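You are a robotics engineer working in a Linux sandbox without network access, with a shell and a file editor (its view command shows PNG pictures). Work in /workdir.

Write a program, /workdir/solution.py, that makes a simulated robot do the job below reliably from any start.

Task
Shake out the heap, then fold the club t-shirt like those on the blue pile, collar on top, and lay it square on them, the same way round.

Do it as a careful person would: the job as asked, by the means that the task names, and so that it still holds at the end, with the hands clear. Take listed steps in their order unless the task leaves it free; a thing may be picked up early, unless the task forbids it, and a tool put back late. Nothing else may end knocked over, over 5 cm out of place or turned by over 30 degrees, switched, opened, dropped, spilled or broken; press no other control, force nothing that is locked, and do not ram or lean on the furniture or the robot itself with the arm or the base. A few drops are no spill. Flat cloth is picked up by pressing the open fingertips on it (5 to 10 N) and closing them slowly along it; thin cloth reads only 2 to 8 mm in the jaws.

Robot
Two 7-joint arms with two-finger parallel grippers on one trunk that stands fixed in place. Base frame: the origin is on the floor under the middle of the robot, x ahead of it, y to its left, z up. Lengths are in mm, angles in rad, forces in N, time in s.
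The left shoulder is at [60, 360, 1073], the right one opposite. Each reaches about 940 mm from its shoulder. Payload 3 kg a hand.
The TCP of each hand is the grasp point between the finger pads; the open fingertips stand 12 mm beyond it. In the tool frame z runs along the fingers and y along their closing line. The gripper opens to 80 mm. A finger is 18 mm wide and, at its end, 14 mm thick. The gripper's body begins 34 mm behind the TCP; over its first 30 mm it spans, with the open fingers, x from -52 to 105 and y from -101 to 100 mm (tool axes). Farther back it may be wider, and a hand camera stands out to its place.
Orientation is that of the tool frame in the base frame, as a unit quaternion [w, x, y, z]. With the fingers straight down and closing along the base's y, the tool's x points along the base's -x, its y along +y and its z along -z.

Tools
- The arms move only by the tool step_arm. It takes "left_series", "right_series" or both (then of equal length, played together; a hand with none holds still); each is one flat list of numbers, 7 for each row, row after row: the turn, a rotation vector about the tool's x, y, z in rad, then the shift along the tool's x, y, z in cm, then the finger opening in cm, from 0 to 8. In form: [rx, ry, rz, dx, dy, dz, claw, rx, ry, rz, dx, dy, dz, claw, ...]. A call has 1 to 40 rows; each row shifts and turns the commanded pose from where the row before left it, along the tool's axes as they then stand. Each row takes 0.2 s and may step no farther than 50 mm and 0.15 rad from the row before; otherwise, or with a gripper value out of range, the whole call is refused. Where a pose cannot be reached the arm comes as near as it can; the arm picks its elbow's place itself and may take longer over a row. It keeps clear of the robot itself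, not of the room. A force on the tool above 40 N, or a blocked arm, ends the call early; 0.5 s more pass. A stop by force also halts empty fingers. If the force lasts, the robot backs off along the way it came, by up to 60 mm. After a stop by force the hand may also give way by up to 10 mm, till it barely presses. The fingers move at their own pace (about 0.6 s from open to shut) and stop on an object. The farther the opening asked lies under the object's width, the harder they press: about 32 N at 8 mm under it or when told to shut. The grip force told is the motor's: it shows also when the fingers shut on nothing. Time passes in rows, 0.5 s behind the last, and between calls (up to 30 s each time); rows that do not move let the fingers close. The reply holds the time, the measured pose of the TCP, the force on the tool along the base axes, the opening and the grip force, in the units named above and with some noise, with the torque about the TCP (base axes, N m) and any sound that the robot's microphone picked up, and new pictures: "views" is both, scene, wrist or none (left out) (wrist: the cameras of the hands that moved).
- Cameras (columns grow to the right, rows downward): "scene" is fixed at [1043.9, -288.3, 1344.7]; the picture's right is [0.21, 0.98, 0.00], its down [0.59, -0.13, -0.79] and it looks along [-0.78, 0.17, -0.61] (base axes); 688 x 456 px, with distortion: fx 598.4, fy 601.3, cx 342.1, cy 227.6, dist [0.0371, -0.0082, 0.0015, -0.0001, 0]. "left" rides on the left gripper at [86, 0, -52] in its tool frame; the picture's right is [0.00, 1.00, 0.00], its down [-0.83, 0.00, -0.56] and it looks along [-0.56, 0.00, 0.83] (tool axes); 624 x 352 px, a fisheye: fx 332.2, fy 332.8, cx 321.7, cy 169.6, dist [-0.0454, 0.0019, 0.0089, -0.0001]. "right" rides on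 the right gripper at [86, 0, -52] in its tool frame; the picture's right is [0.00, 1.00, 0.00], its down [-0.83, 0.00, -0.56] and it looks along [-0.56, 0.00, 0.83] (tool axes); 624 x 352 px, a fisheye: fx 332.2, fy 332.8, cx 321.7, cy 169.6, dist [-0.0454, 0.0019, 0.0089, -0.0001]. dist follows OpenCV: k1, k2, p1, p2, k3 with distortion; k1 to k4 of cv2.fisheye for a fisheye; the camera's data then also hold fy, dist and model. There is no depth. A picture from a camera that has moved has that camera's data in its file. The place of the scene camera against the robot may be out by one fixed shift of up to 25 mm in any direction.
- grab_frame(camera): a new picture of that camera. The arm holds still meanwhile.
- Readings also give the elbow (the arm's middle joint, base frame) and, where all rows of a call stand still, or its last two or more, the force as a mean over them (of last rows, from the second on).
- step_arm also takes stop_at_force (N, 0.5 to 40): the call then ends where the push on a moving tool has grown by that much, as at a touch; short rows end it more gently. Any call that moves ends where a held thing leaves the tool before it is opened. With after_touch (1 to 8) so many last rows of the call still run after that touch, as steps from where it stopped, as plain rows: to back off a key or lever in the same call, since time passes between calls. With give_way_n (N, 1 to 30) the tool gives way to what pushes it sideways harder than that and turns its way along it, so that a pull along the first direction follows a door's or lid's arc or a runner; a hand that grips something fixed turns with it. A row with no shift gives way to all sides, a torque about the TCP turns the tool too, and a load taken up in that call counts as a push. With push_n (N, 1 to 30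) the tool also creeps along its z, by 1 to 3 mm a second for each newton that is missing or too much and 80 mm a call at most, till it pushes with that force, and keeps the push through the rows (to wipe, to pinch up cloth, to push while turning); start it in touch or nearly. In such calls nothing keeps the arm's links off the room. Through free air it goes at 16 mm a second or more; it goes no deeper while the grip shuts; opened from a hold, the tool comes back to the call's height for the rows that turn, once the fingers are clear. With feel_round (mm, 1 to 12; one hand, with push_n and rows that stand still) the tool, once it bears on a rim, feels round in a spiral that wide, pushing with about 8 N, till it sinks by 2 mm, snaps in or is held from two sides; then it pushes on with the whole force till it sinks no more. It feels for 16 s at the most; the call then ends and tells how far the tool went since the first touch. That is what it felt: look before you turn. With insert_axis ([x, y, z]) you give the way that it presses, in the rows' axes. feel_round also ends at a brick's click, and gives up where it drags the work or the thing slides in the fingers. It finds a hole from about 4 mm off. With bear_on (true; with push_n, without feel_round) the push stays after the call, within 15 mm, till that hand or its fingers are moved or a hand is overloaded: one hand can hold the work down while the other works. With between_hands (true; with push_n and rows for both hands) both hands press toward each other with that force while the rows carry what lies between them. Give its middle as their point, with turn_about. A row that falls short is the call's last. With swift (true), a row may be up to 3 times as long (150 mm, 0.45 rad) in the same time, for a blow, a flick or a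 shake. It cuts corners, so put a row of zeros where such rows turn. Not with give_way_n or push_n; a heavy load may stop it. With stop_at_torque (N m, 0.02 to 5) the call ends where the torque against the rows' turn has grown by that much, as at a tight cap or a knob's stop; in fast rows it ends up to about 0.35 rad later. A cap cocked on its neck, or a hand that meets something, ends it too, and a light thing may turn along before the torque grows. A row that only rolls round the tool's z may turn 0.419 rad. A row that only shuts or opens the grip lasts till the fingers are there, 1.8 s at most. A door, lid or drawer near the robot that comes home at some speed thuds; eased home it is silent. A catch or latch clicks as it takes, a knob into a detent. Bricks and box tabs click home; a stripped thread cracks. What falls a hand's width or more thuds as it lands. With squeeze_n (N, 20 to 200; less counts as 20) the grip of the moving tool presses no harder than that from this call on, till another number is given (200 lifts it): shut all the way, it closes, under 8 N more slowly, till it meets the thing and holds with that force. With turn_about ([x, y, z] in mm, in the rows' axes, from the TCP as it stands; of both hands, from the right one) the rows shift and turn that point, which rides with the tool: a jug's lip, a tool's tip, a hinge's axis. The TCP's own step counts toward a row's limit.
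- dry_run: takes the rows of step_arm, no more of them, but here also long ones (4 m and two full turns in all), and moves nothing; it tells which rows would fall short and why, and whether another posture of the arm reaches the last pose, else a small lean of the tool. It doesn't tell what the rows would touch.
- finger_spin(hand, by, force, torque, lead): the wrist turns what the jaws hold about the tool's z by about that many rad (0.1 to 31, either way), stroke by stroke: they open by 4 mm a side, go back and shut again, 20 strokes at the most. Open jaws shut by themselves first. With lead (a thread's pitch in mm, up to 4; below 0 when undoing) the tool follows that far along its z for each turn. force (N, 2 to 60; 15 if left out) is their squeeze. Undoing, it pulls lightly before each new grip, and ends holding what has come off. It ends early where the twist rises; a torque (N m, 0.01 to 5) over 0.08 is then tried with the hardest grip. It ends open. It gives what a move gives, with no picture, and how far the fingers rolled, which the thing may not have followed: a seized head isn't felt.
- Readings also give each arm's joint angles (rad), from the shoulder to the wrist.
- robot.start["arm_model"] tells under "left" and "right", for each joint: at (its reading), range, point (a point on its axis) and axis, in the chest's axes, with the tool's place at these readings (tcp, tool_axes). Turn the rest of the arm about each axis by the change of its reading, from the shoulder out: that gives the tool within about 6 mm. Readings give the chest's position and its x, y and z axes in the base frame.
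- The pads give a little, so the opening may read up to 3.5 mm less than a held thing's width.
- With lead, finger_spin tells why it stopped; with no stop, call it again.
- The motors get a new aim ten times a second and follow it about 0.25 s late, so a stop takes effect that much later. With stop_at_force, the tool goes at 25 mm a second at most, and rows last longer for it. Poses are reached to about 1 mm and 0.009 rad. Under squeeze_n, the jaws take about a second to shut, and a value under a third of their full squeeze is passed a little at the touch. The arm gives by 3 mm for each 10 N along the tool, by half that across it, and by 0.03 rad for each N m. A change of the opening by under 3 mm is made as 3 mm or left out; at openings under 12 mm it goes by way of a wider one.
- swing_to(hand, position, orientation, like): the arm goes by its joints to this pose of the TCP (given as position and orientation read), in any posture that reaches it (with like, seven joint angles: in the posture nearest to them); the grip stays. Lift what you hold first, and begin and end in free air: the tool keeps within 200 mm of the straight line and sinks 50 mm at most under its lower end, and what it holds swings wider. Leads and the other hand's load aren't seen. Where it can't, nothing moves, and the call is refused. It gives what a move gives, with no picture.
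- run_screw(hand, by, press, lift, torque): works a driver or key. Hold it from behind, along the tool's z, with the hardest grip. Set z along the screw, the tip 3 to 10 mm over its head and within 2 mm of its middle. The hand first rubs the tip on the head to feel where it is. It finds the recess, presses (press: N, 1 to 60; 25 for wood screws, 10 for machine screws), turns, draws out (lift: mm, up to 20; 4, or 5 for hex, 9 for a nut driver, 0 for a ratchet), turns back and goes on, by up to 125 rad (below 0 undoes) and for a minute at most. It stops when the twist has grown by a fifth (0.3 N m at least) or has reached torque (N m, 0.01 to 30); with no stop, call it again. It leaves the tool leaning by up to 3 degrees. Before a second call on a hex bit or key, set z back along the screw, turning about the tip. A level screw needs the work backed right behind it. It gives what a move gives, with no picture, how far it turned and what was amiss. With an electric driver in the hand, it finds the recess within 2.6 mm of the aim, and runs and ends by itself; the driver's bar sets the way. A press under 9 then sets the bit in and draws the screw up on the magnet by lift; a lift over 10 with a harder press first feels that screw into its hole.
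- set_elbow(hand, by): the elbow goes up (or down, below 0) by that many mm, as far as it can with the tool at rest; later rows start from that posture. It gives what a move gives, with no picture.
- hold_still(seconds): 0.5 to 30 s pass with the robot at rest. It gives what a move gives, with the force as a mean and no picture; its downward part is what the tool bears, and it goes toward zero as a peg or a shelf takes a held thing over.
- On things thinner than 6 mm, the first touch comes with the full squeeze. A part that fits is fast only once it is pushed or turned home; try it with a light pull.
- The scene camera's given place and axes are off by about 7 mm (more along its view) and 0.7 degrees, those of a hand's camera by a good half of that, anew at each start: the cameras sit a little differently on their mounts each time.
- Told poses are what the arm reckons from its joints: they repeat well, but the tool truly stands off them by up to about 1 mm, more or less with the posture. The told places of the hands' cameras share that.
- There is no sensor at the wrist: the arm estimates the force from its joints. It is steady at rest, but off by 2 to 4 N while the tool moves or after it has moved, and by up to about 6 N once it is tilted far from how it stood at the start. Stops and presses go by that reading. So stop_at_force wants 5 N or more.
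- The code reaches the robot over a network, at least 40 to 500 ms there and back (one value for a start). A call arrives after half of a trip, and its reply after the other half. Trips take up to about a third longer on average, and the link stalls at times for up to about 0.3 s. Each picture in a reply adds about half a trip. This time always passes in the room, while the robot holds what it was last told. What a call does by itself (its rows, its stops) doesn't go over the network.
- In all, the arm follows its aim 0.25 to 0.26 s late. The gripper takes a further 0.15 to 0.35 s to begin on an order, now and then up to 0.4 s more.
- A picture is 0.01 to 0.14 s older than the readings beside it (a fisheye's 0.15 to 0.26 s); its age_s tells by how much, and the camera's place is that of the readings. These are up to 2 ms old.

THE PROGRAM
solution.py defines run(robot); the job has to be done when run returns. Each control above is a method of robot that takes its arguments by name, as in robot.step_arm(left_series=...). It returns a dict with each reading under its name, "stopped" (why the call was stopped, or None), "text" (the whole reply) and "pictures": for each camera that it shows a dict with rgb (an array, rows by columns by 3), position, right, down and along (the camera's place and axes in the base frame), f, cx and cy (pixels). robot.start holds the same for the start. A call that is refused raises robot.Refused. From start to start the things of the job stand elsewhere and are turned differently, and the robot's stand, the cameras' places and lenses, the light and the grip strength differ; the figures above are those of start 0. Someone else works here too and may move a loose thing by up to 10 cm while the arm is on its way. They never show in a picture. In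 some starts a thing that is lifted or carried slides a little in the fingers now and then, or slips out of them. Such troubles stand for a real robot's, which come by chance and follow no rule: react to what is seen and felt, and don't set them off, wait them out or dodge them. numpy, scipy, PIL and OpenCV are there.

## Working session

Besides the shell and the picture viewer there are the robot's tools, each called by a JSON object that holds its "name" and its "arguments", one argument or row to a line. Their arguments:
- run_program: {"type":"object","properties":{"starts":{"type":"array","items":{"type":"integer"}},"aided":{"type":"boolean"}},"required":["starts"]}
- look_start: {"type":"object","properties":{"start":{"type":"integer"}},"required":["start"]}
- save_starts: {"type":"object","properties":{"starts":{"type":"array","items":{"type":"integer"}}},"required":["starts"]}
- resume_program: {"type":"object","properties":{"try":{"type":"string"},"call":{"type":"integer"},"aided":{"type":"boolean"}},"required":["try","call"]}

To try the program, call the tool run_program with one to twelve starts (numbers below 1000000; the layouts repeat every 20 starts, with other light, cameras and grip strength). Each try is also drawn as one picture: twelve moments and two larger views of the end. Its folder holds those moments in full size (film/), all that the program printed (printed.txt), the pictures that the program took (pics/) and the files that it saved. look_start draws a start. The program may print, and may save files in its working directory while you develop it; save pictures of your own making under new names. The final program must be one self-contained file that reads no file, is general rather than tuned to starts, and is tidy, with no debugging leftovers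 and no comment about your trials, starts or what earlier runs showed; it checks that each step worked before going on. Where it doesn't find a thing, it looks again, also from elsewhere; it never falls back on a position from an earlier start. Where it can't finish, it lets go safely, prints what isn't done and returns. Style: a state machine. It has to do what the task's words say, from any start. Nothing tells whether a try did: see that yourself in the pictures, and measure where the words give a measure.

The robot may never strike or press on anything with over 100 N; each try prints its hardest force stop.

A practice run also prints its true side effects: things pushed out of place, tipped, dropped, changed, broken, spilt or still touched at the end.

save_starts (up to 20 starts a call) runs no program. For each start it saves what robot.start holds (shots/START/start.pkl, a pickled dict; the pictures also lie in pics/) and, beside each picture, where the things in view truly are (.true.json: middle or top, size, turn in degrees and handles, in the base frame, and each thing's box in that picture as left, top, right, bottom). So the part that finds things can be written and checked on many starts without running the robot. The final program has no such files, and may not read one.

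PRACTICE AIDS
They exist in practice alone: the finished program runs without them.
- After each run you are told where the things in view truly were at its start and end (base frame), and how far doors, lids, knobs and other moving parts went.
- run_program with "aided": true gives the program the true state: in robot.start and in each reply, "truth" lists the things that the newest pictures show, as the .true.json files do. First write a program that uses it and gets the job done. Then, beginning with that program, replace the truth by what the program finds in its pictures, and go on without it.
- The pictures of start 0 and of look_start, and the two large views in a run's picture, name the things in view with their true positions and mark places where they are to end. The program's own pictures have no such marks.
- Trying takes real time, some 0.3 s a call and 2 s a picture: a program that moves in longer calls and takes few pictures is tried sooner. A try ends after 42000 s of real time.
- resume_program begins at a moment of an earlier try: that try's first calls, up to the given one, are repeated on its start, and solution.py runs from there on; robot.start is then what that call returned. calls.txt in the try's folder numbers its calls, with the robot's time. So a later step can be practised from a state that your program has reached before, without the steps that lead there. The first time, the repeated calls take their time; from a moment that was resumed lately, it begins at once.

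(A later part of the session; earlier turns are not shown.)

View /workdir/view/b.png

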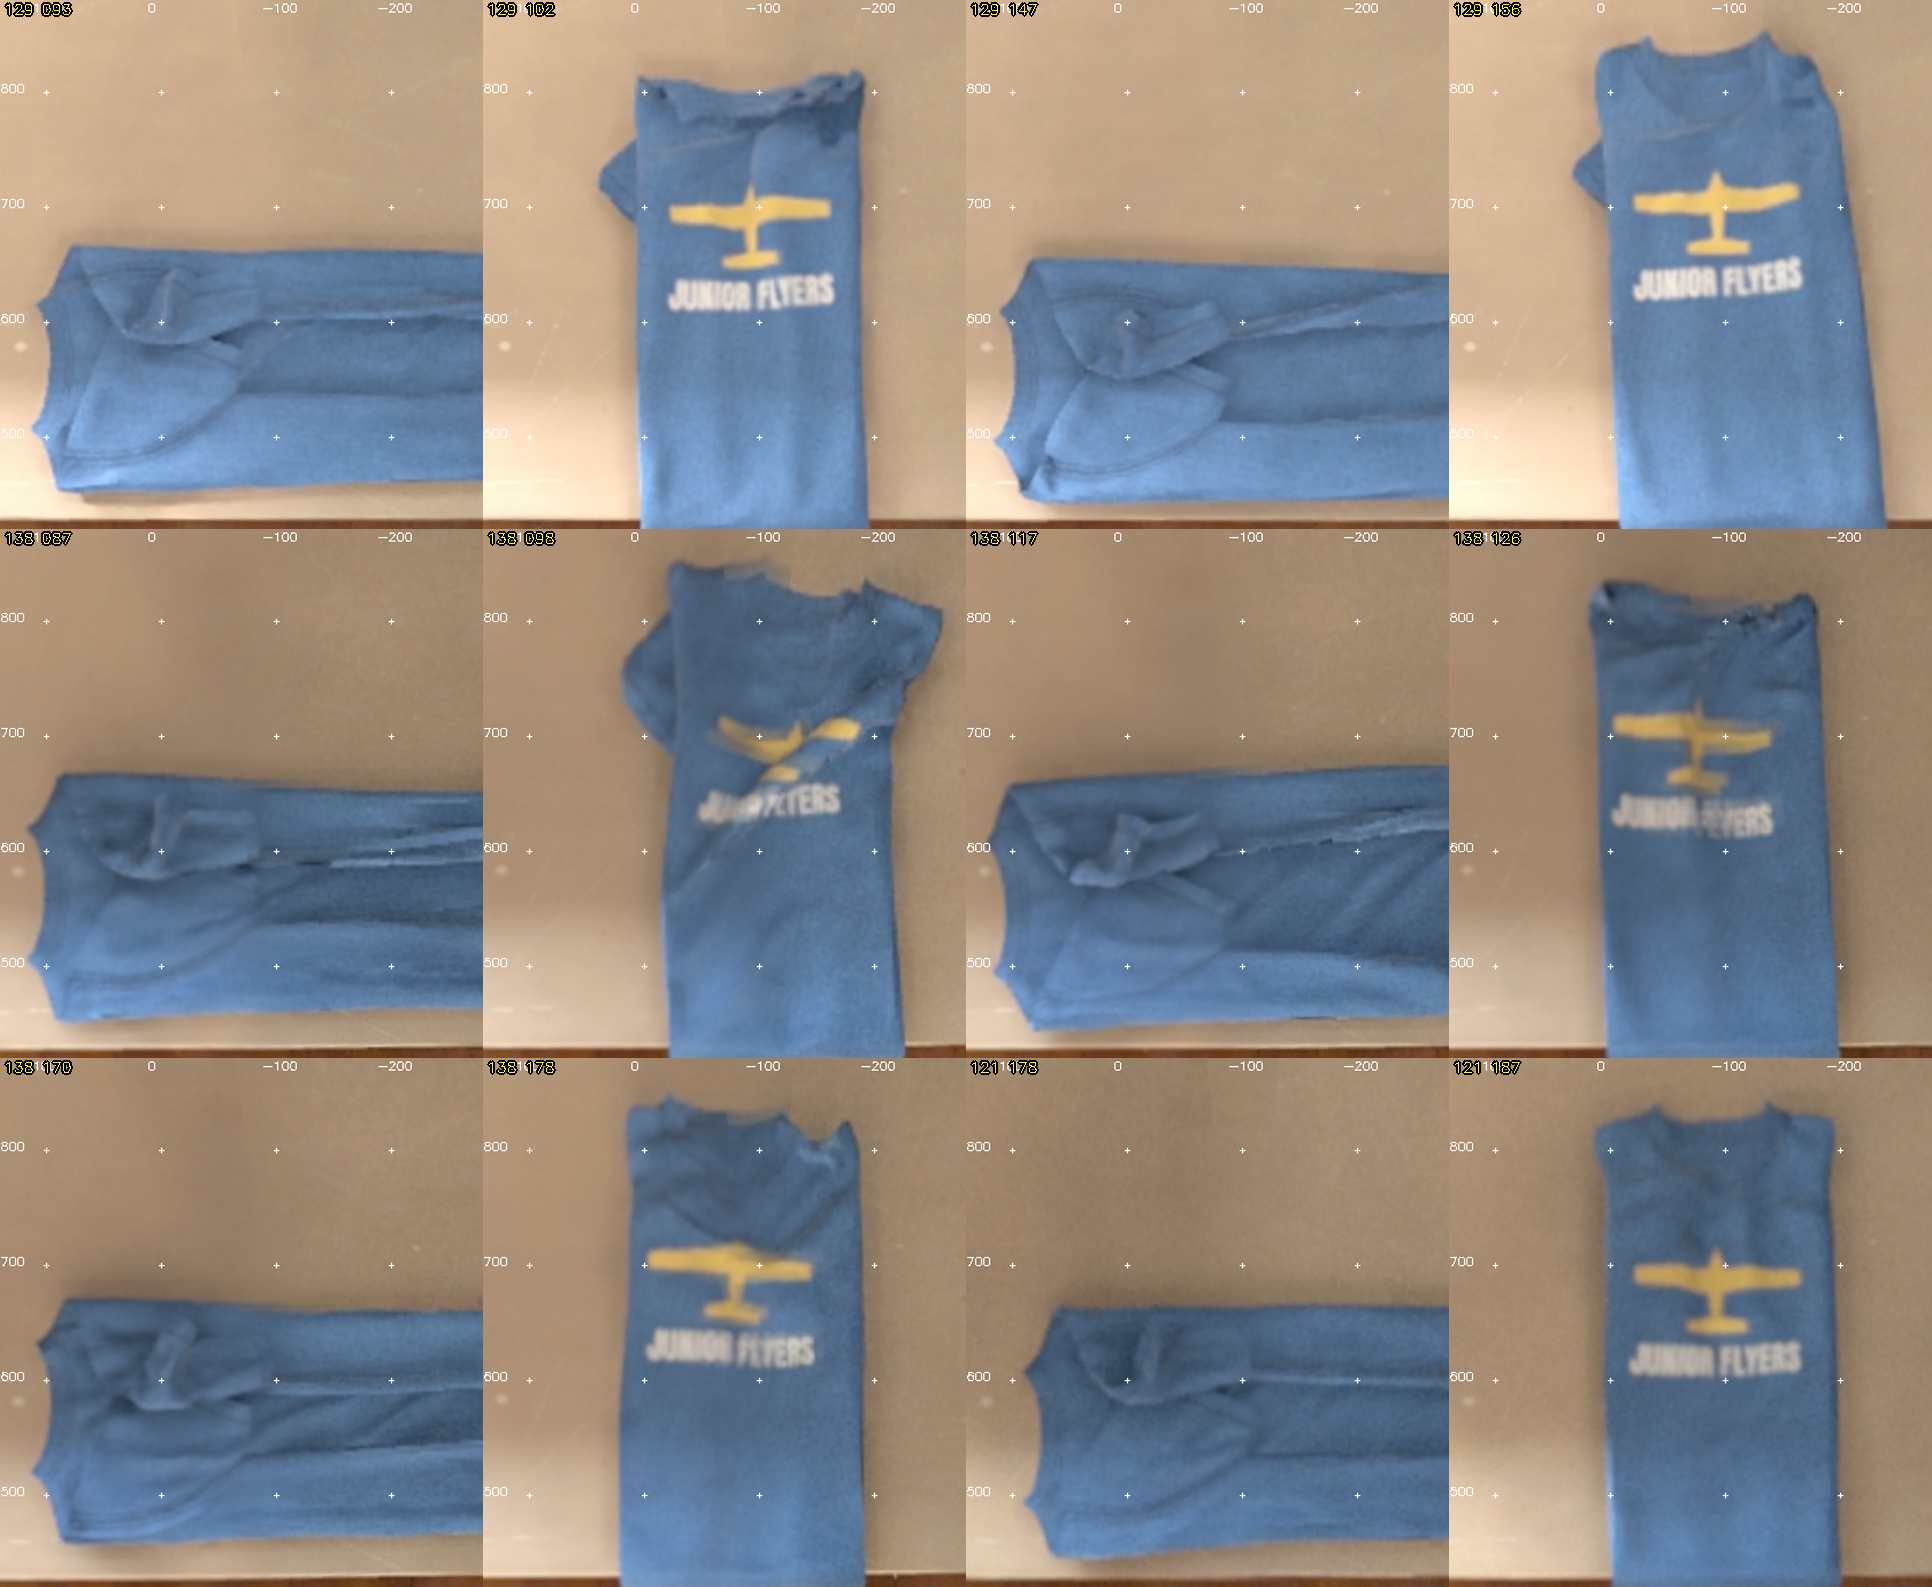

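View /workdir/view/a.png

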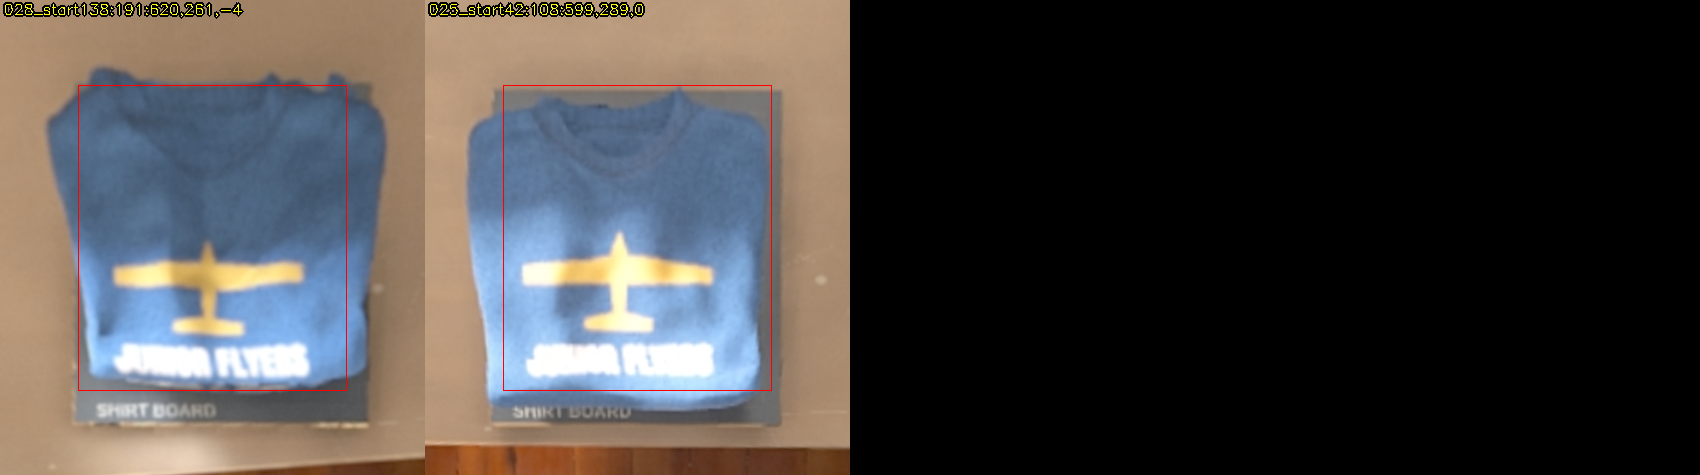

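```bash
cd /workdir && ls -la . lab tools && wc -l core.py solution.py && cmp core.py solution.py && ls runs
```

```text
.:
total 268
drwxr-xr-x 12 agent agent  4096 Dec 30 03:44 .
drwxr-xr-x 22 root  root   4096 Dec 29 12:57 ..
drwxr-xr-x  4 agent agent  4096 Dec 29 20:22 batch
-rw-r--r--  1 agent agent 61266 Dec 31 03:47 core.py
-rw-r--r--  1 agent agent 64667 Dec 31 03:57 dev.py
-rw-r--r--  1 agent agent  8925 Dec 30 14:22 f1.txt
-rw-r--r--  1 agent agent 10717 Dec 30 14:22 f2.txt
drwxr-xr-x 57 agent agent  4096 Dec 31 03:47 fruns
drwxr-xr-x  2 agent agent  4096 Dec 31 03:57 lab
-rw-r--r--  1 agent agent  3644 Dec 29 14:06 meter.txt
drwxr-xr-x  2 agent agent  4096 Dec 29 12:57 pics
drwxr-xr-x 56 agent agent  4096 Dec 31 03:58 runs
drwxr-xr-x 22 agent agent  4096 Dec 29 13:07 shots
drwxr-xr-x  3 agent agent  4096 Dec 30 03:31 sim
-rw-r--r--  1 agent agent 61266 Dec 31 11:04 solution.py
drwxr-xr-x  3 agent agent  4096 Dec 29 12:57 start0
drwxr-xr-x  3 agent agent  4096 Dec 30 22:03 tools
drwxr-xr-x  2 agent agent  4096 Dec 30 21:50 view

lab:
total 2220
drwxr-xr-x  2 agent agent  4096 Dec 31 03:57 .
drwxr-xr-x 12 agent agent  4096 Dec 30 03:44 ..
-rw-r--r--  1 agent agent 50276 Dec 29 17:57 b1.py
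-rw-r--r--  1 agent agent 51727 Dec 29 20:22 b10.py
-rw-r--r--  1 agent agent  1075 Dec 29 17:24 back.py
-rw-r--r--  1 agent agent  1472 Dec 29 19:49 bias.py
-rw-r--r--  1 agent agent  1275 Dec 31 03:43 cal.py
-rw-r--r--  1 agent agent   672 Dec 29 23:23 cal2.py
-rw-r--r--  1 agent agent   665 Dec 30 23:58 chk.py
-rw-r--r--  1 agent agent   498 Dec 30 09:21 ck.py
-rw-r--r--  1 agent agent 55703 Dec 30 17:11 core_v10.py
-rw-r--r--  1 agent agent 56601 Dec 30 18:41 core_v11.py
-rw-r--r--  1 agent agent 56791 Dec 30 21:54 core_v12_zlay.py
-rw-r--r--  1 agent agent 58777 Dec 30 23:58 core_v13.py
-rw-r--r--  1 agent agent 61266 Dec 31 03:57 core_v14.py
-rw-r--r--  1 agent agent 36465 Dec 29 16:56 core_v3.py
-rw-r--r--  1 agent agent 42875 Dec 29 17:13 core_v4a.py
-rw-r--r--  1 agent agent 44201 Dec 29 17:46 core_v4b.py
-rw-r--r--  1 agent agent 47290 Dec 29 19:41 core_v5.py
-rw-r--r--  1 agent agent 48642 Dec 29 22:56 core_v6.py
-rw-r--r--  1 agent agent 50350 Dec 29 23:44 core_v7.py
-rw-r--r--  1 agent agent 51566 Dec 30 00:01 core_v8a.py
-rw-r--r--  1 agent agent 51542 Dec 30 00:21 core_v8b.py
-rw-r--r--  1 agent agent 54022 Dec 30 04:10 core_v9.py
-rw-r--r--  1 agent agent 54142 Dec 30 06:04 core_v9b.py
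-rw-r--r--  1 agent agent 54479 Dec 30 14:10 core_v9c.py
-rw-r--r--  1 agent agent   657 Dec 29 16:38 dry.py
-rw-r--r--  1 agent agent  1879 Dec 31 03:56 dummy.py
-rw-r--r--  1 agent agent  2052 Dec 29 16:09 e1.py
-rw-r--r--  1 agent agent  2144 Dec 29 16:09 e2.py
-rw-r--r--  1 agent agent   933 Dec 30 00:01 e3.py
-rw-r--r--  1 agent agent   822 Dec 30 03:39 e4.py
-rw-r--r--  1 agent agent   734 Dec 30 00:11 e5.py
-rw-r--r--  1 agent agent  2106 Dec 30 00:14 e6.py
-rw-r--r--  1 agent agent   896 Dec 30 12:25 elb.py
-rw-r--r--  1 agent agent  3398 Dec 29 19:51 est.py
-rw-r--r--  1 agent agent  1434 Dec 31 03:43 ff.py
-rw-r--r--  1 agent agent  1934 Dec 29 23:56 fin.py
-rw-r--r--  1 agent agent   845 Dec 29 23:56 fin_variants.py
-rw-r--r--  1 agent agent  1034 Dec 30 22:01 fk2.py
-rw-r--r--  1 agent agent 34208 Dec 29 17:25 fold_far_side_12.npy
-rw-r--r--  1 agent agent 34208 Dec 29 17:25 fold_far_side_16.npy
-rw-r--r--  1 agent agent 34208 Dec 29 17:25 fold_hem_12.npy
-rw-r--r--  1 agent agent 34208 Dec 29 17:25 fold_hem_16.npy
-rw-r--r--  1 agent agent  1897 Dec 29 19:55 lab.py
-rw-r--r--  1 agent agent   947 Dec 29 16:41 masks.py
-rw-r--r--  1 agent agent  1119 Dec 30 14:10 mid.py
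-rw-r--r--  1 agent agent   672 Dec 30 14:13 mid2.py
-rw-r--r--  1 agent agent 25234 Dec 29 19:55 mk6.py
-rw-r--r--  1 agent agent 18221 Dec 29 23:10 mk7.py
-rw-r--r--  1 agent agent 11481 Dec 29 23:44 mk8.py
-rw-r--r--  1 agent agent 14052 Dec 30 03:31 mk9.py
-rw-r--r--  1 agent agent 62936 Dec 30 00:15 one0.npy
-rw-r--r--  1 agent agent 62936 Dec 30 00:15 one1.npy
-rw-r--r--  1 agent agent  1353 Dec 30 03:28 pat.py
-rw-r--r--  1 agent agent  1079 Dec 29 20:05 pile.py
-rw-r--r--  1 agent agent   982 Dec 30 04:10 plan.py
-rw-r--r--  1 agent agent   890 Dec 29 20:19 push.py
-rw-r--r--  1 agent agent   652 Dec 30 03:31 real_holds.py
-rw-r--r--  1 agent agent   900 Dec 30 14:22 replay.py
-rw-r--r--  1 agent agent 51727 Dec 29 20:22 run010.py
-rw-r--r--  1 agent agent   398 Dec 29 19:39 samples.py
-rw-r--r--  1 agent agent   817 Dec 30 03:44 seq.py
-rw-r--r--  1 agent agent 34208 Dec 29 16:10 strip12.npy
-rw-r--r--  1 agent agent 34208 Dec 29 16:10 strip18.npy
-rw-r--r--  1 agent agent 62936 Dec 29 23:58 strip8_4.0_105.0_85.0_-1.npy
-rw-r--r--  1 agent agent 62936 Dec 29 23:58 strip8_4.0_105.0_85.0_1.npy
-rw-r--r--  1 agent agent 62936 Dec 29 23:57 strip8_6.0_105.0_92.0_-1.npy
-rw-r--r--  1 agent agent 62936 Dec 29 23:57 strip8_6.0_105.0_92.0_1.npy
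-rw-r--r--  1 agent agent 62936 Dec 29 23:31 strip_6.0_101.0_86.0_-1.npy
-rw-r--r--  1 agent agent 62936 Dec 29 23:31 strip_6.0_101.0_86.0_1.npy
-rw-r--r--  1 agent agent 62936 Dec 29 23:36 strip_6.0_103.0_98.0_-1.npy
-rw-r--r--  1 agent agent 62936 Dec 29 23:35 strip_6.0_103.0_98.0_1.npy
-rw-r--r--  1 agent agent 62936 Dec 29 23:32 strip_8.0_101.0_86.0_1.npy
-rw-r--r--  1 agent agent 62936 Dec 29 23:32 strip_8.0_96.0_80.0_-1.npy
-rw-r--r--  1 agent agent   708 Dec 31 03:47 t.py
-rw-r--r--  1 agent agent  4790 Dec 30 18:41 tail_aided.py
-rw-r--r--  1 agent agent  1408 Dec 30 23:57 vk.py
-rw-r--r--  1 agent agent  1178 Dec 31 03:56 vk2.py
-rw-r--r--  1 agent agent   944 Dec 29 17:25 xfer.py
-rw-r--r--  1 agent agent  1487 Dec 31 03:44 yl.py
-rw-r--r--  1 agent agent   758 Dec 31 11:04 z.py
-rw-r--r--  1 agent agent  1121 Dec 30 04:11 zk.py

tools:
total 100
drwxr-xr-x  3 agent agent 4096 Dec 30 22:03 .
drwxr-xr-x 12 agent agent 4096 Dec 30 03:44 ..
drwxr-xr-x  2 agent agent 4096 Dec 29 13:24 __pycache__
-rwxr-xr-x  1 agent agent  394 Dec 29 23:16 back2.sh
-rwxr-xr-x  1 agent agent  206 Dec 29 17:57 batch.sh
-rwxr-xr-x  1 agent agent   63 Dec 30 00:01 build.sh
-rw-r--r--  1 agent agent  618 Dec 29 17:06 ed.py
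-rw-r--r--  1 agent agent 1795 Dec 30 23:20 exp.py
-rwxr-xr-x  1 agent agent  328 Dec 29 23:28 fin.sh
-rw-r--r--  1 agent agent 1662 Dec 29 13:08 geo.py
-rw-r--r--  1 agent agent  319 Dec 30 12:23 last.py
-rw-r--r--  1 agent agent 5361 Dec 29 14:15 lib.py
-rw-r--r--  1 agent agent  316 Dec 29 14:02 meter.py
-rw-r--r--  1 agent agent  853 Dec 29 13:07 mont.py
-rw-r--r--  1 agent agent  856 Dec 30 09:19 pile.py
-rw-r--r--  1 agent agent  387 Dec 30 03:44 pushtest.py
-rw-r--r--  1 agent agent  610 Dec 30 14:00 show.py
-rw-r--r--  1 agent agent 3401 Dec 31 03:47 tail.py
-rw-r--r--  1 agent agent 4869 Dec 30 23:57 tail_aided.py
-rw-r--r--  1 agent agent  735 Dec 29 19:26 top.py
-rw-r--r--  1 agent agent 1375 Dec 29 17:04 tops.py
-rwxr-xr-x  1 agent agent  302 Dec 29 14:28 two.sh
-rw-r--r--  1 agent agent 2604 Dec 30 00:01 variant_a.py
  1296 core.py
  1296 solution.py
  2592 total
002_start3
003_start3
004_start0
004_start1
004_start2
004_start3
005_start6
005_start9
006_start11
006_start18
007_start0
008_start0
009_start11
009_start18
010_start0
010_start11
011_start1
011_start4
012_start1
013_start4
014_start4
015_start4
016_start20
016_start22
016_start26
016_start28
016_start29
016_start30
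016_start35
016_start38
017_start7
017_start9
018_start9
019_start9
020_start9
021_start42
021_start46
022_start42
023_start101
023_start104
024_start42
025_start42
026_start115
026_start121
027_start10
027_start101
027_start104
027_start115
027_start121
027_start42
027_start46
027_start9
028_start129
028_start138
exp006.py
```

{"name": "save_starts", "arguments": {
  "starts": [0]
}}

```text
shots/0: start.pkl, pics/000_scene.true.json, pics/000_right.true.json, pics/000_left.true.json
```

```bash
cd /workdir && sed -n 1,520p core.py
```

```text
"""Shakes out a t-shirt, folds it like those on the pile and lays it on them.

The pile's board is slid aside to free the table. The shirt is hung from its lowest corners, then
shaken and laid out by pairs of corners until it lies open, crosswise and face up. Lifted on the
line of one side fold, it folds there by its own weight and is laid face down. The other side is
folded over, and the strip is turned face up. Lifted across its middle, it hangs in two halves and
is trailed onto the pile, collar on top. The board is slid back.
Lengths are in mm, angles in degrees.
"""
from collections import namedtuple
from itertools import product

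import cv2
import numpy as np
from scipy.ndimage import binary_fill_holes, label, map_coordinates
from scipy.optimize import least_squares
from scipy.spatial.transform import Rotation

HANDS = ('left', 'right')
SIDE = {'left': 1, 'right': -1}
OTHER = {'left': 'right', 'right': 'left'}
SHOULDER = {h: np.array([60., 360. * SIDE[h], 1073.]) for h in HANDS}
DOWN = np.diag([-1., 1., -1.])          # fingers straight down, closing along y
CAMERA = np.array([86., 0., -52.])      # a hand's camera in its tool frame
WRIST_NEAREST, WRIST_FARTHEST = 350, 690
WRIST_ROOM = 244                        # least distance between the two wrists
PINCH_REACH, LAY_REACH = 826, 805     # from the shoulder, seen from above
ELBOW_TURN = 0.3                        # third joint, in rad: elbows a little inward, off the shelves
ONE_CORNER = 5.6                        # a thicker hold has more than one corner in it
SHOULDER_LAYERS, WAIST_LAYERS = 2.8, 5.2    # a thinner pinch on the strip has missed the folded-in side
TIME_LIMIT = 700                        # seconds

TABLE, BOARD_TOP, PILE_TOP = 740., 755., 796.
TABLE_NEAR, TABLE_RIGHT, TABLE_LEFT = 420., -520., 730.
BOARD_SIZE, FOLDED_SIZE = (300., 260.), (244., 215.)
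BOARD_ASIDE = (575., 400., 0.)
LAMP_ZONE = (625., 470.)                # the fingers keep out of the table's far left part
LAY_Y = -110.                           # where the shirt is hung and trailed out
STRIP_Y = -135.                         # where it is folded
FOLD = 108.                             # from the shirt's middle line to a side fold
HEM_FOLD = FOLD - 12                    # the hem end is folded narrower, to lie hidden

# Half of the shirt's outline: (from the hem towards the collar, from the middle line).
HEM, ARMPIT, CUFF, SLEEVE, SEAM, NECK, NAPE = (np.array(p, float) for p in (
    (0, 168), (285, 170), (277, 206), (364, 263), (437, 152), (482, 56), (467, 0)))
CREST = 460.                            # how far up the shirt a side fold ends
OPEN_HALF = np.array([HEM, ARMPIT, CUFF, SLEEVE, SEAM, NECK, NAPE])
FOLDED_HALF = np.array([(0, HEM_FOLD), (CREST, FOLD), NECK, NAPE])
WAIST = 242.                            # how far up the shirt it is folded across
COLLAR = np.array([(465, 90), NECK, NAPE, NECK * (1, -1), (465, -90)])
OPEN_AREA = 184000.
EMBLEM = np.array([319., 0.])

# What is held together with a hem corner: the part, 1 if it is on the same side of the shirt, the
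# span between the two, how far the shirt then hangs down, and costs of laying it away and back.
PARTNERS = (('sleeve', 1, 378, 480, (0, 35)), ('shoulder', 1, 400, 400, (55, 10)), ('hem', -1, 315, 460, (45, 200)))
Hold = namedtuple('Hold', 'cost part away hem_hand span depth places')

CELL = 2.
GX, GY = np.meshgrid(np.arange(300, 1100, CELL), np.arange(-620, 820, CELL), indexing='ij')
GRID = np.stack([GX, GY], -1)
ON_TABLE = (GX > TABLE_NEAR - 25) & (GY > TABLE_RIGHT) & (GY < TABLE_LEFT)


class Lost(Exception):
    """A move went wrong, or the cloth is not in a hand that should hold it."""


class Stuck(Exception):
    """The job cannot go on."""


# ---------------------------------------------------------------- geometry

def V(*values):
    return np.array(values, float)


def norm(v):
    return np.linalg.norm(v, axis=-1)


def unit(v):
    return np.asarray(v, float) / (norm(v) + 1e-9)


def at(p, z):
    return V(p[0], p[1], z)


def heading(v):
    return np.degrees(np.arctan2(v[1], v[0]))


def towards(angle):
    return V(np.cos(np.radians(angle)), np.sin(np.radians(angle)))


def wrap(angle, middle=0., period=360.):
    return (angle - middle + period / 2) % period - period / 2 + middle


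def turn(axis, angle):
    return cv2.Rodrigues(V(*axis) * np.radians(angle))[0]


def rotvec(R):
    return Rotation.from_matrix(R).as_rotvec()


def turned(angle, vectors):
    return np.asarray(vectors, float) @ turn([0, 0, 1], angle)[:2, :2].T


def to_table(pose, points):
    """Points given in the frame of pose = (x, y, heading), as places on the table."""
    return pose[:2] + turned(pose[2], points)


def to_local(pose, points):
    return turned(-pose[2], points - pose[:2])


def rectangle(size):
    return np.array([(1, 1), (-1, 1), (-1, -1), (1, -1)]) * V(*size) / 2


def within(errors, limits):
    return all(np.abs(errors) < limits)


def outline(left, right):
    return np.vstack([left, right[-2::-1] * [1, -1]])


# ---------------------------------------------------------------- arms

def tool(yaw, pitch=0.):
    """Fingers down, turned by yaw; with pitch above 0 they lean away from the camera's side."""
    return turn([0, 0, 1], yaw) @ turn([0, -1, 0], pitch) @ DOWN


def tipped(R, way, angle):
    """The tool R with its fingers leaning farther along a level way."""
    return turn([way[1], -way[0], 0], angle) @ R


def wrist(p, R):
    return p - 207 * R[:, 2]


def radial(hand, p):
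    return unit(p[:2] - SHOULDER[hand][:2])


def stretch(hand, p):
    return norm(p[:2] - SHOULDER[hand][:2])


def overreach(hand, p, R):
    """How far the arm falls short of the pose."""
    arm = wrist(p, R) - SHOULDER[hand]
    along = arm @ R[:, 2]
    return np.hypot(along, norm(arm - along * R[:, 2]) - 88) - WRIST_FARTHEST


def lean(hand, p, R):
    """The tool R, leaning to or from the shoulder no more than the arm's reach demands."""
    for _ in range(45):
        outward = tipped(R, radial(hand, p), 2)
        if overreach(hand, p, R) > max(overreach(hand, p, outward) + 1, 0):
            R = outward
        elif norm(wrist(p, R) - SHOULDER[hand]) < WRIST_NEAREST:
            R = tipped(R, radial(hand, p), -2)
        else:
            break
    return R


def postures(places, yaws, tilt=np.eye(3)):
    """The tools for hands at places: upright or tilted, as far as their reach and each other allow.
    The hand that is nearer to its shoulder gives way, the more so where the other arm passes over it."""
    tools = {h: lean(h, p, tilt @ tool(yaws[h])) for h, p in places.items()}
    if len(places) == 2:
        inward = {h: unit((places[OTHER[h]] - places[h])[:2]) for h in HANDS}
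        ahead = {h: inward[h] @ radial(h, places[h]) for h in HANDS}
        ease = {h: max(ahead[h], 0.01) for h in HANDS}
        room = WRIST_ROOM + 28 * min(*ahead.values(), 0) ** 4
        for _ in range(40):
            if norm(np.subtract(*(wrist(places[h], tools[h]) for h in HANDS))) > room:
                break
            tools = {h: tipped(tools[h], inward[h], ease[h] / sum(ease.values())) for h in HANDS}
    return tools


def easy_yaw(hand, p):
    """The yaw from which the hand can turn about 150 degrees either way."""
    return heading(radial(hand, p)) - 46


class Arms:
    """Collects rows for both hands and plays them with step_arm."""

    def __init__(self, robot):
        self.robot, self.reply = robot, robot.start
        self.pose = {h: self.measured(h) for h in HANDS}
        self.yaw = {h: self.yaw_of(h) for h in HANDS}
        self.gap = {h: 80. for h in HANDS}
        self.rows = {h: [] for h in HANDS}

    def measured(self, hand):
        w, x, y, z = self.reply[hand + '_orientation']
        return V(*self.reply[hand + '_position']), Rotation.from_quat([x, y, z, w]).as_matrix()

    def yaw_of(self, hand):
        p, R = self.pose[hand]
        return wrap(heading(R[:, 1]) - 90, easy_yaw(hand, p))

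    def pos(self, hand):
        return self.pose[hand][0].copy()

    def span(self):
        return self.pos('left') - self.pos('right')

    def thickness(self, hand):
        return self.reply[hand + '_finger_gap']

    def holds(self, hand):
        return self.gap[hand] == 0 and 0.9 < self.thickness(hand) < 32

    def row(self, hand, p, R):
        p0, R0 = self.pose[hand]
        self.rows[hand].append([*rotvec(R0.T @ R), *(R0.T @ (p - p0) / 10), self.gap[hand] / 10])
        self.pose[hand] = p, R

    def wait(self, hands, rows=0):
        """The hands stand still until all collected rows have run, and for some rows more."""
        end = max(map(len, self.rows.values())) + rows
        for h in hands:
            while len(self.rows[h]) < end:
                self.row(h, *self.pose[h])

    def grip(self, hands, gap):
        self.wait(hands)
        self.gap.update({h: gap for h in hands})
        self.wait(hands, 1)

    def lines(self, goals, yaws, tools):
        """For each hand, seven poses on the straight way to its goal."""
        shares = np.linspace(0, 1, 7)
        places = {h: np.linspace(self.pos(h), V(*goal), 7) for h, goal in goals.items()}
        leans = [postures({h: places[h][k] for h in goals},
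                          {h: self.yaw[h] + share * (yaws[h] - self.yaw[h]) for h in goals})
                 for k, share in enumerate(shares)]
        lines = {}
        for h in goals:
            first = rotvec(self.pose[h][1] @ leans[0][h].T)
            last = rotvec(tools[h] @ leans[-1][h].T) if h in tools else np.zeros(3)
            extra = Rotation.from_rotvec(np.linspace(first, last, 7))
            lines[h] = places[h], extra * Rotation.from_matrix([pair[h] for pair in leans])
        return lines

    def move(self, goals, yaws=(), tools=(), step=49., rows=1):
        """Straight moves of the hands in goals, which start and arrive together."""
        self.wait(goals)
        yaws = {**self.yaw, **dict(yaws)}
        lines = self.lines(goals, yaws, tools)
        turns = {h: (Rs[:-1].inv() * Rs[1:]).as_rotvec() for h, (_, Rs) in lines.items()}
        costs = [np.maximum(norm(np.diff(lines[h][0], axis=0)) / step, norm(turns[h]) / 0.145) for h in goals]
        total = np.r_[0, np.cumsum(np.max(costs, axis=0) + 1e-9)]
        rows = max(rows, int(np.ceil(total[-1] - 1e-6)))
        for s in np.interp(np.linspace(0, total[-1], rows + 1)[1:], total, np.arange(7)):
            k = min(int(s), 5)
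            for h, (places, Rs) in lines.items():
                R = Rs[k] * Rotation.from_rotvec(turns[h][k] * (s - k))
                self.row(h, places[k] + (places[k + 1] - places[k]) * (s - k), R.as_matrix())
        self.yaw = yaws

    def to(self, hand, p, yaw=None, R=None, **options):
        self.move({hand: p}, {} if yaw is None else {hand: yaw}, {} if R is None else {hand: R}, **options)

    def shift(self, hands, by, **options):
        self.move({h: self.pos(h) + by for h in hands}, tools={h: self.pose[h][1] for h in hands}, **options)

    def travel(self, goals, yaws, tools):
        """Moves empty hands. Where they start or end close together, they pass side by side."""
        for places, turned in (({h: self.pos(h) for h in goals}, self.yaw), (goals, yaws)):
            if len(goals) == 2 and norm(places['left'] - places['right']) < 255:
                apart = 260 - (places['left'] - places['right'])[1]
                self.move({h: p + (0, SIDE[h] * apart / 2, 70) for h, p in places.items()}, turned)
        self.move(goals, yaws, tools)

    def swing(self, hand, p, R, joints):
        x, y, z, w = Rotation.from_matrix(R).as_quat()
        try:
            self.reply = self.robot.swing_to(hand=hand, position=p.tolist(), orientation=[w, x, y, z], like=[*joints])
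        except self.robot.Refused:
            return
        self.pose[hand] = self.measured(hand)
        self.yaw[hand] = self.yaw_of(hand)

    def tuck(self, hand, slack):
        """Brings back the elbow, which creeps sideways as the hand turns and leans."""
        joints = V(*self.reply[hand + '_joint angles'])
        creep = joints[2] - ELBOW_TURN
        if abs(creep) > slack:
            self.swing(hand, *self.pose[hand], joints + creep * V(1, 0, -1, 0, 0, 0, 0))

    def unwind(self, hand, p, R):
        """Puts right the posture of an arm raised to p, whose wrist may have turned over.
        Tells whether the hand was at p before."""
        there = norm(self.measured(hand)[0] - p) < 25
        if there and abs(self.reply[hand + '_joint angles'][4]) < 1.8:
            self.tuck(hand, 0.23)
        else:
            azimuth = np.radians(-SIDE[hand] * heading(radial(hand, p)))
            self.swing(hand, p, R, (azimuth - ELBOW_TURN, 0., ELBOW_TURN, 1.7, 0., 1.65, azimuth))
        return there

    def play(self, views=None, **options):
        """Sends the collected rows; tells whether they all ran as planned."""
        moved = [h for h in HANDS if self.rows[h]]
        self.wait(moved)
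        rows, self.rows = self.rows, {h: [] for h in HANDS}
        count, ran = max(map(len, rows.values())), True
        for i in range(0, count, 40):
            series = {h + '_series': np.ravel(rows[h][i:i + 40]).tolist() for h in moved}
            if views and i + 40 >= count:
                series['views'] = views
            self.reply = self.robot.step_arm(**series, **options)
            if self.reply['stopped'] or 'meet the other arm' in self.reply['text']:
                ran = False
                break
        for h in moved:
            (p, R), (true_p, true_R) = self.pose[h], self.measured(h)
            off, askew = norm(true_p - p), norm(rotvec(true_R.T @ R)) > 0.015
            ran = ran and off < 60
            drifted = off > (2.6 if self.gap[h] else 6)
            self.pose[h] = true_p if drifted or not ran else p, true_R if askew else R
            if askew:
                self.yaw[h] = self.yaw_of(h)
        return ran


# ---------------------------------------------------------------- vision

def project(camera, points):
    """Pixel coordinates of points in a hand's fisheye picture."""
    d = points - V(*camera['position'])
    x, y, z = (d @ V(*camera[axis]) for axis in ('right', 'down', 'along'))
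    r = np.hypot(x, y) + 1e-9
    angle = np.arctan2(r, z)
    scale = angle * np.polyval([*camera['dist'][3::-1], 1], angle ** 2) / r
    u, v = camera['f'] * x * scale + camera['cx'], camera['fy'] * y * scale + camera['cy']
    return (np.where(angle < 1.25, c, -1e4).astype(np.float32) for c in (u, v))


def plan_shift(first, second, middle):
    """By how much the things around middle seem to be shifted in the second of two pictures."""
    def plan(camera, margin):
        x, y = np.mgrid[-110 - margin:111 + margin, -80 - margin:81 + margin]
        pixels = project(camera, at(middle, TABLE + 45) + np.dstack([x, y, 0 * x]))
        return cv2.remap(cv2.GaussianBlur(camera['rgb'], (0, 0), 0.7), *pixels, cv2.INTER_LINEAR)

    scores = cv2.matchTemplate(plan(second, 45), plan(first, 0), cv2.TM_CCOEFF_NORMED)
    _, score, _, (column, row) = cv2.minMaxLoc(scores)
    return V(row, column) - 45 if score > 0.9 else V(np.nan, np.nan)


class PlanView:
    """What the hand cameras show on a level plane at height z, as masks over GRID. If the
    board's pose is given, what the pile on it hides is left out."""

    def __init__(self, cameras, z, board=None):
        views, votes = 0, 0
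        for camera in cameras:
            u, v = project(camera, np.dstack([GX, GY, np.full_like(GX, z)]))
            rows, columns = camera['rgb'].shape[:2]
            aside = np.abs(u - camera['cx'])
            fingers = (v > 228) & (aside > 80) & (aside < 160 + 0.9 * (v - 228))
            seen = (u > 1) & (u < columns - 2) & (v > 1) & (v < rows - 2) & ~fingers & ON_TABLE
            if board is not None:
                foot, eye = to_table(board, rectangle(V(*FOLDED_SIZE) + 36)), V(*camera['position'])
                top = eye[:2] + (foot - eye[:2]) * (eye[2] - z) / (eye[2] - PILE_TOP)
                seen &= ~paint(cv2.convexHull(np.float32([*foot, *top]))[:, 0])
            picture = cv2.GaussianBlur(camera['rgb'], (0, 0), 0.7)
            r, g, b = cv2.split(cv2.remap(picture, u, v, cv2.INTER_LINEAR).astype(np.float32))
            blueness = (b - r) / (b + r + 12)
            blueness -= np.percentile(blueness[seen], 35) if seen.any() else 0
            votes = votes + seen * np.array([blueness > 0.40, blueness > 0.17, blueness < -0.06])
            views = views + seen
        self.seen = views > 0
        self.blue, self.covered = (votes[:2] == views) & self.seen
        self.yellow = votes[2] > 0

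    def emblem(self, board):
        """The middle of the emblem on top of the pile and how far it is turned, in the board's frame."""
        mask = morph(self.yellow & paint(to_table(board, rectangle(V(*FOLDED_SIZE) - 30))), cv2.MORPH_OPEN, 2)
        if area(mask) < 250:
            return None
        points = to_local(board, GRID[mask])
        wings = np.linalg.eigh(np.cov(points.T))[1][:, 1]
        return V(*points.mean(0), wrap(heading(wings) - 90, period=180))


def morph(mask, operation, size):
    return cv2.morphologyEx(mask.astype(np.uint8), operation, np.ones((size, size))) > 0


def largest(mask):
    """The largest connected part of a mask, with its holes filled."""
    parts = label(morph(binary_fill_holes(morph(mask, cv2.MORPH_CLOSE, 3)), cv2.MORPH_OPEN, 3))[0]
    return parts == 1 + np.bincount(parts.ravel(), minlength=2)[1:].argmax()


def paint(polygon):
    cells = (polygon - GRID[0, 0])[:, ::-1] / CELL
    return cv2.fillPoly(np.zeros(GX.shape, np.uint8), [np.int32(np.round(cells))], 1) > 0


def area(mask):
    return mask.sum() * CELL ** 2


def along_edges(polygon, spacing=6.):
    return np.vstack([np.linspace(p, q, int(norm(q - p) / spacing) + 1, endpoint=False)
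                      for p, q in zip(polygon, np.roll(polygon, -1, 0))])


def edge_distance(mask):
    """A function giving the distance of table places from the mask's edge, below 0 inside."""
    outside, inside = (cv2.distanceTransform(m.astype(np.uint8), cv2.DIST_L2, 5) for m in (~mask, mask))
    field = cv2.GaussianBlur(CELL * np.clip(outside - inside, -500, 500), (0, 0), 1).astype(float)
    return lambda p: map_coordinates(field, ((p - GRID[0, 0]) / CELL).T, order=1, mode='nearest')


def fit_outline(polygon, mask, headings):
    """The pose (x, y, heading) in which the polygon best matches the mask."""
    coarse, half, shrink = 4 * CELL, 48, 4
    small = cv2.resize(mask.astype(np.float32), None, fx=1 / shrink, fy=1 / shrink, interpolation=cv2.INTER_AREA)
    small, middle, best = np.pad(small, half), polygon.mean(0), (-np.inf, None)
    for angle in headings:
        corners = to_table(V(0, 0, angle), polygon - middle)
        inside = np.zeros((2 * half + 1,) * 2, np.float32)
        cv2.fillPoly(inside, [np.int32(np.round(corners[:, ::-1] / coarse + half))], 1)
        weights = 2 * inside - cv2.dilate(inside, np.ones((11, 11)))
        _, score, _, (column, row) = cv2.minMaxLoc(cv2.matchTemplate(small, weights, cv2.TM_CCORR))
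        if score > best[0]:
            place = GRID[0, 0] + coarse * V(row, column) + (coarse - CELL) / 2
            best = score, V(*to_table(V(*place, angle), -middle), angle)
    distance, points = edge_distance(mask), along_edges(polygon)
    points = points[to_table(best[1], points)[:, 0] > TABLE_NEAR]
    return least_squares(lambda pose: distance(to_table(pose, points)), best[1], loss='cauchy', f_scale=5.,
                         x_scale=[1, 1, 0.3], max_nfev=30).x


class Outline:
    """An outline as points along its edge, each with the way out of it."""

    def __init__(self, left, right):
        self.polygon = outline(left, right)
        points = along_edges(self.polygon)
        steps = np.roll(points, -1, 0) - points
        self.edge, self.outward = points + steps / 2, turned(90, steps / norm(steps)[:, None])


OPEN = Outline(OPEN_HALF, OPEN_HALF)
STRIP = Outline(FOLDED_HALF, FOLDED_HALF)


class Shirt:
    """The shirt as it lies on the table, laid away from the robot (way 1) or towards it (-1)."""

    def __init__(self, mask, view, way=1):
        edge = np.searchsorted(GX[:, 0], TABLE_NEAR + 4)
        self.mask, self.points, self.way = mask, GRID[mask], way
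        self.overhung = mask[np.maximum(np.arange(len(mask)), edge)]    # carried on past the table's edge
        self.distance = edge_distance(self.overhung)
        self.share = area(mask) / OPEN_AREA
        emblem = morph(mask, cv2.MORPH_ERODE, 9) & view.yellow
        self.face_up = area(emblem) > 250
        self.emblem = GRID[emblem].mean(0) if self.face_up else None

    def trust(self, angle):
        """What each edge point of the open outline counts. The edge that was held may be a fold."""
        return np.interp(self.way * turned(angle, OPEN.outward)[:, 0], (0.6, 0.9), (1, 0.25))

    def guesses(self):
        """Rough poses in which the open outline follows much of the edge and leaves out little."""
        coarse, half, middle, found = 3 * CELL, 54, V(220, 0), []
        small = cv2.resize(self.overhung.astype(np.float32), None, fx=1 / 3, fy=1 / 3, interpolation=cv2.INTER_AREA)
        small = np.pad(small, half, 'edge')
        for angle in range(0, 360, 5):
            def cells(points):
                return np.int32(np.round(turned(angle, points - middle) / coarse + half))

            weights = np.zeros((2 * half + 1,) * 2, np.float32)
            cv2.fillPoly(weights, [cells(OPEN.polygon)[:, ::-1]], 0.1)
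            for side in (1, -1):
                np.add.at(weights, tuple(cells(OPEN.edge - side * 8 * OPEN.outward).T), side * self.trust(angle))
            _, score, _, (column, row) = cv2.minMaxLoc(cv2.matchTemplate(small, weights, cv2.TM_CCORR))
            found.append((score, V(*GRID[0, 0] + coarse * V(row, column) + CELL - turned(angle, middle), angle)))
        peaks = [f for k, f in enumerate(found) if f[0] >= max(found[k - 1][0], found[(k + 1) % len(found)][0])]
        return [pose for _, pose in sorted(peaks, key=lambda f: -f[0])[:8]]

    def follows(self, pose, slack):
        """For each edge point of the open outline, whether the shirt's edge runs there (0 to 1)."""
        places, outward = to_table(pose, OPEN.edge), 6 * turned(pose[2], OPEN.outward)
        rise = self.distance(places + outward) - self.distance(places - outward)
        near = np.clip(1.6 - np.abs(self.distance(places)) / slack, 0, 1)
        return near * np.clip((rise - 8.5) / 2, 0, 1) * (places[:, 0] > TABLE_NEAR)

    def locate(self):
        """The pose of the part that lies flat: the hem's middle and the way to the collar."""
        fits = []
        for pose in self.guesses():
            for slack in (14, 9):
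                start, weights = pose, self.follows(pose, slack) * self.trust(pose[2])
                pose = least_squares(
                    lambda p: np.r_[weights * self.distance(to_table(p, OPEN.edge)), 0.3 * (p - start)],
```

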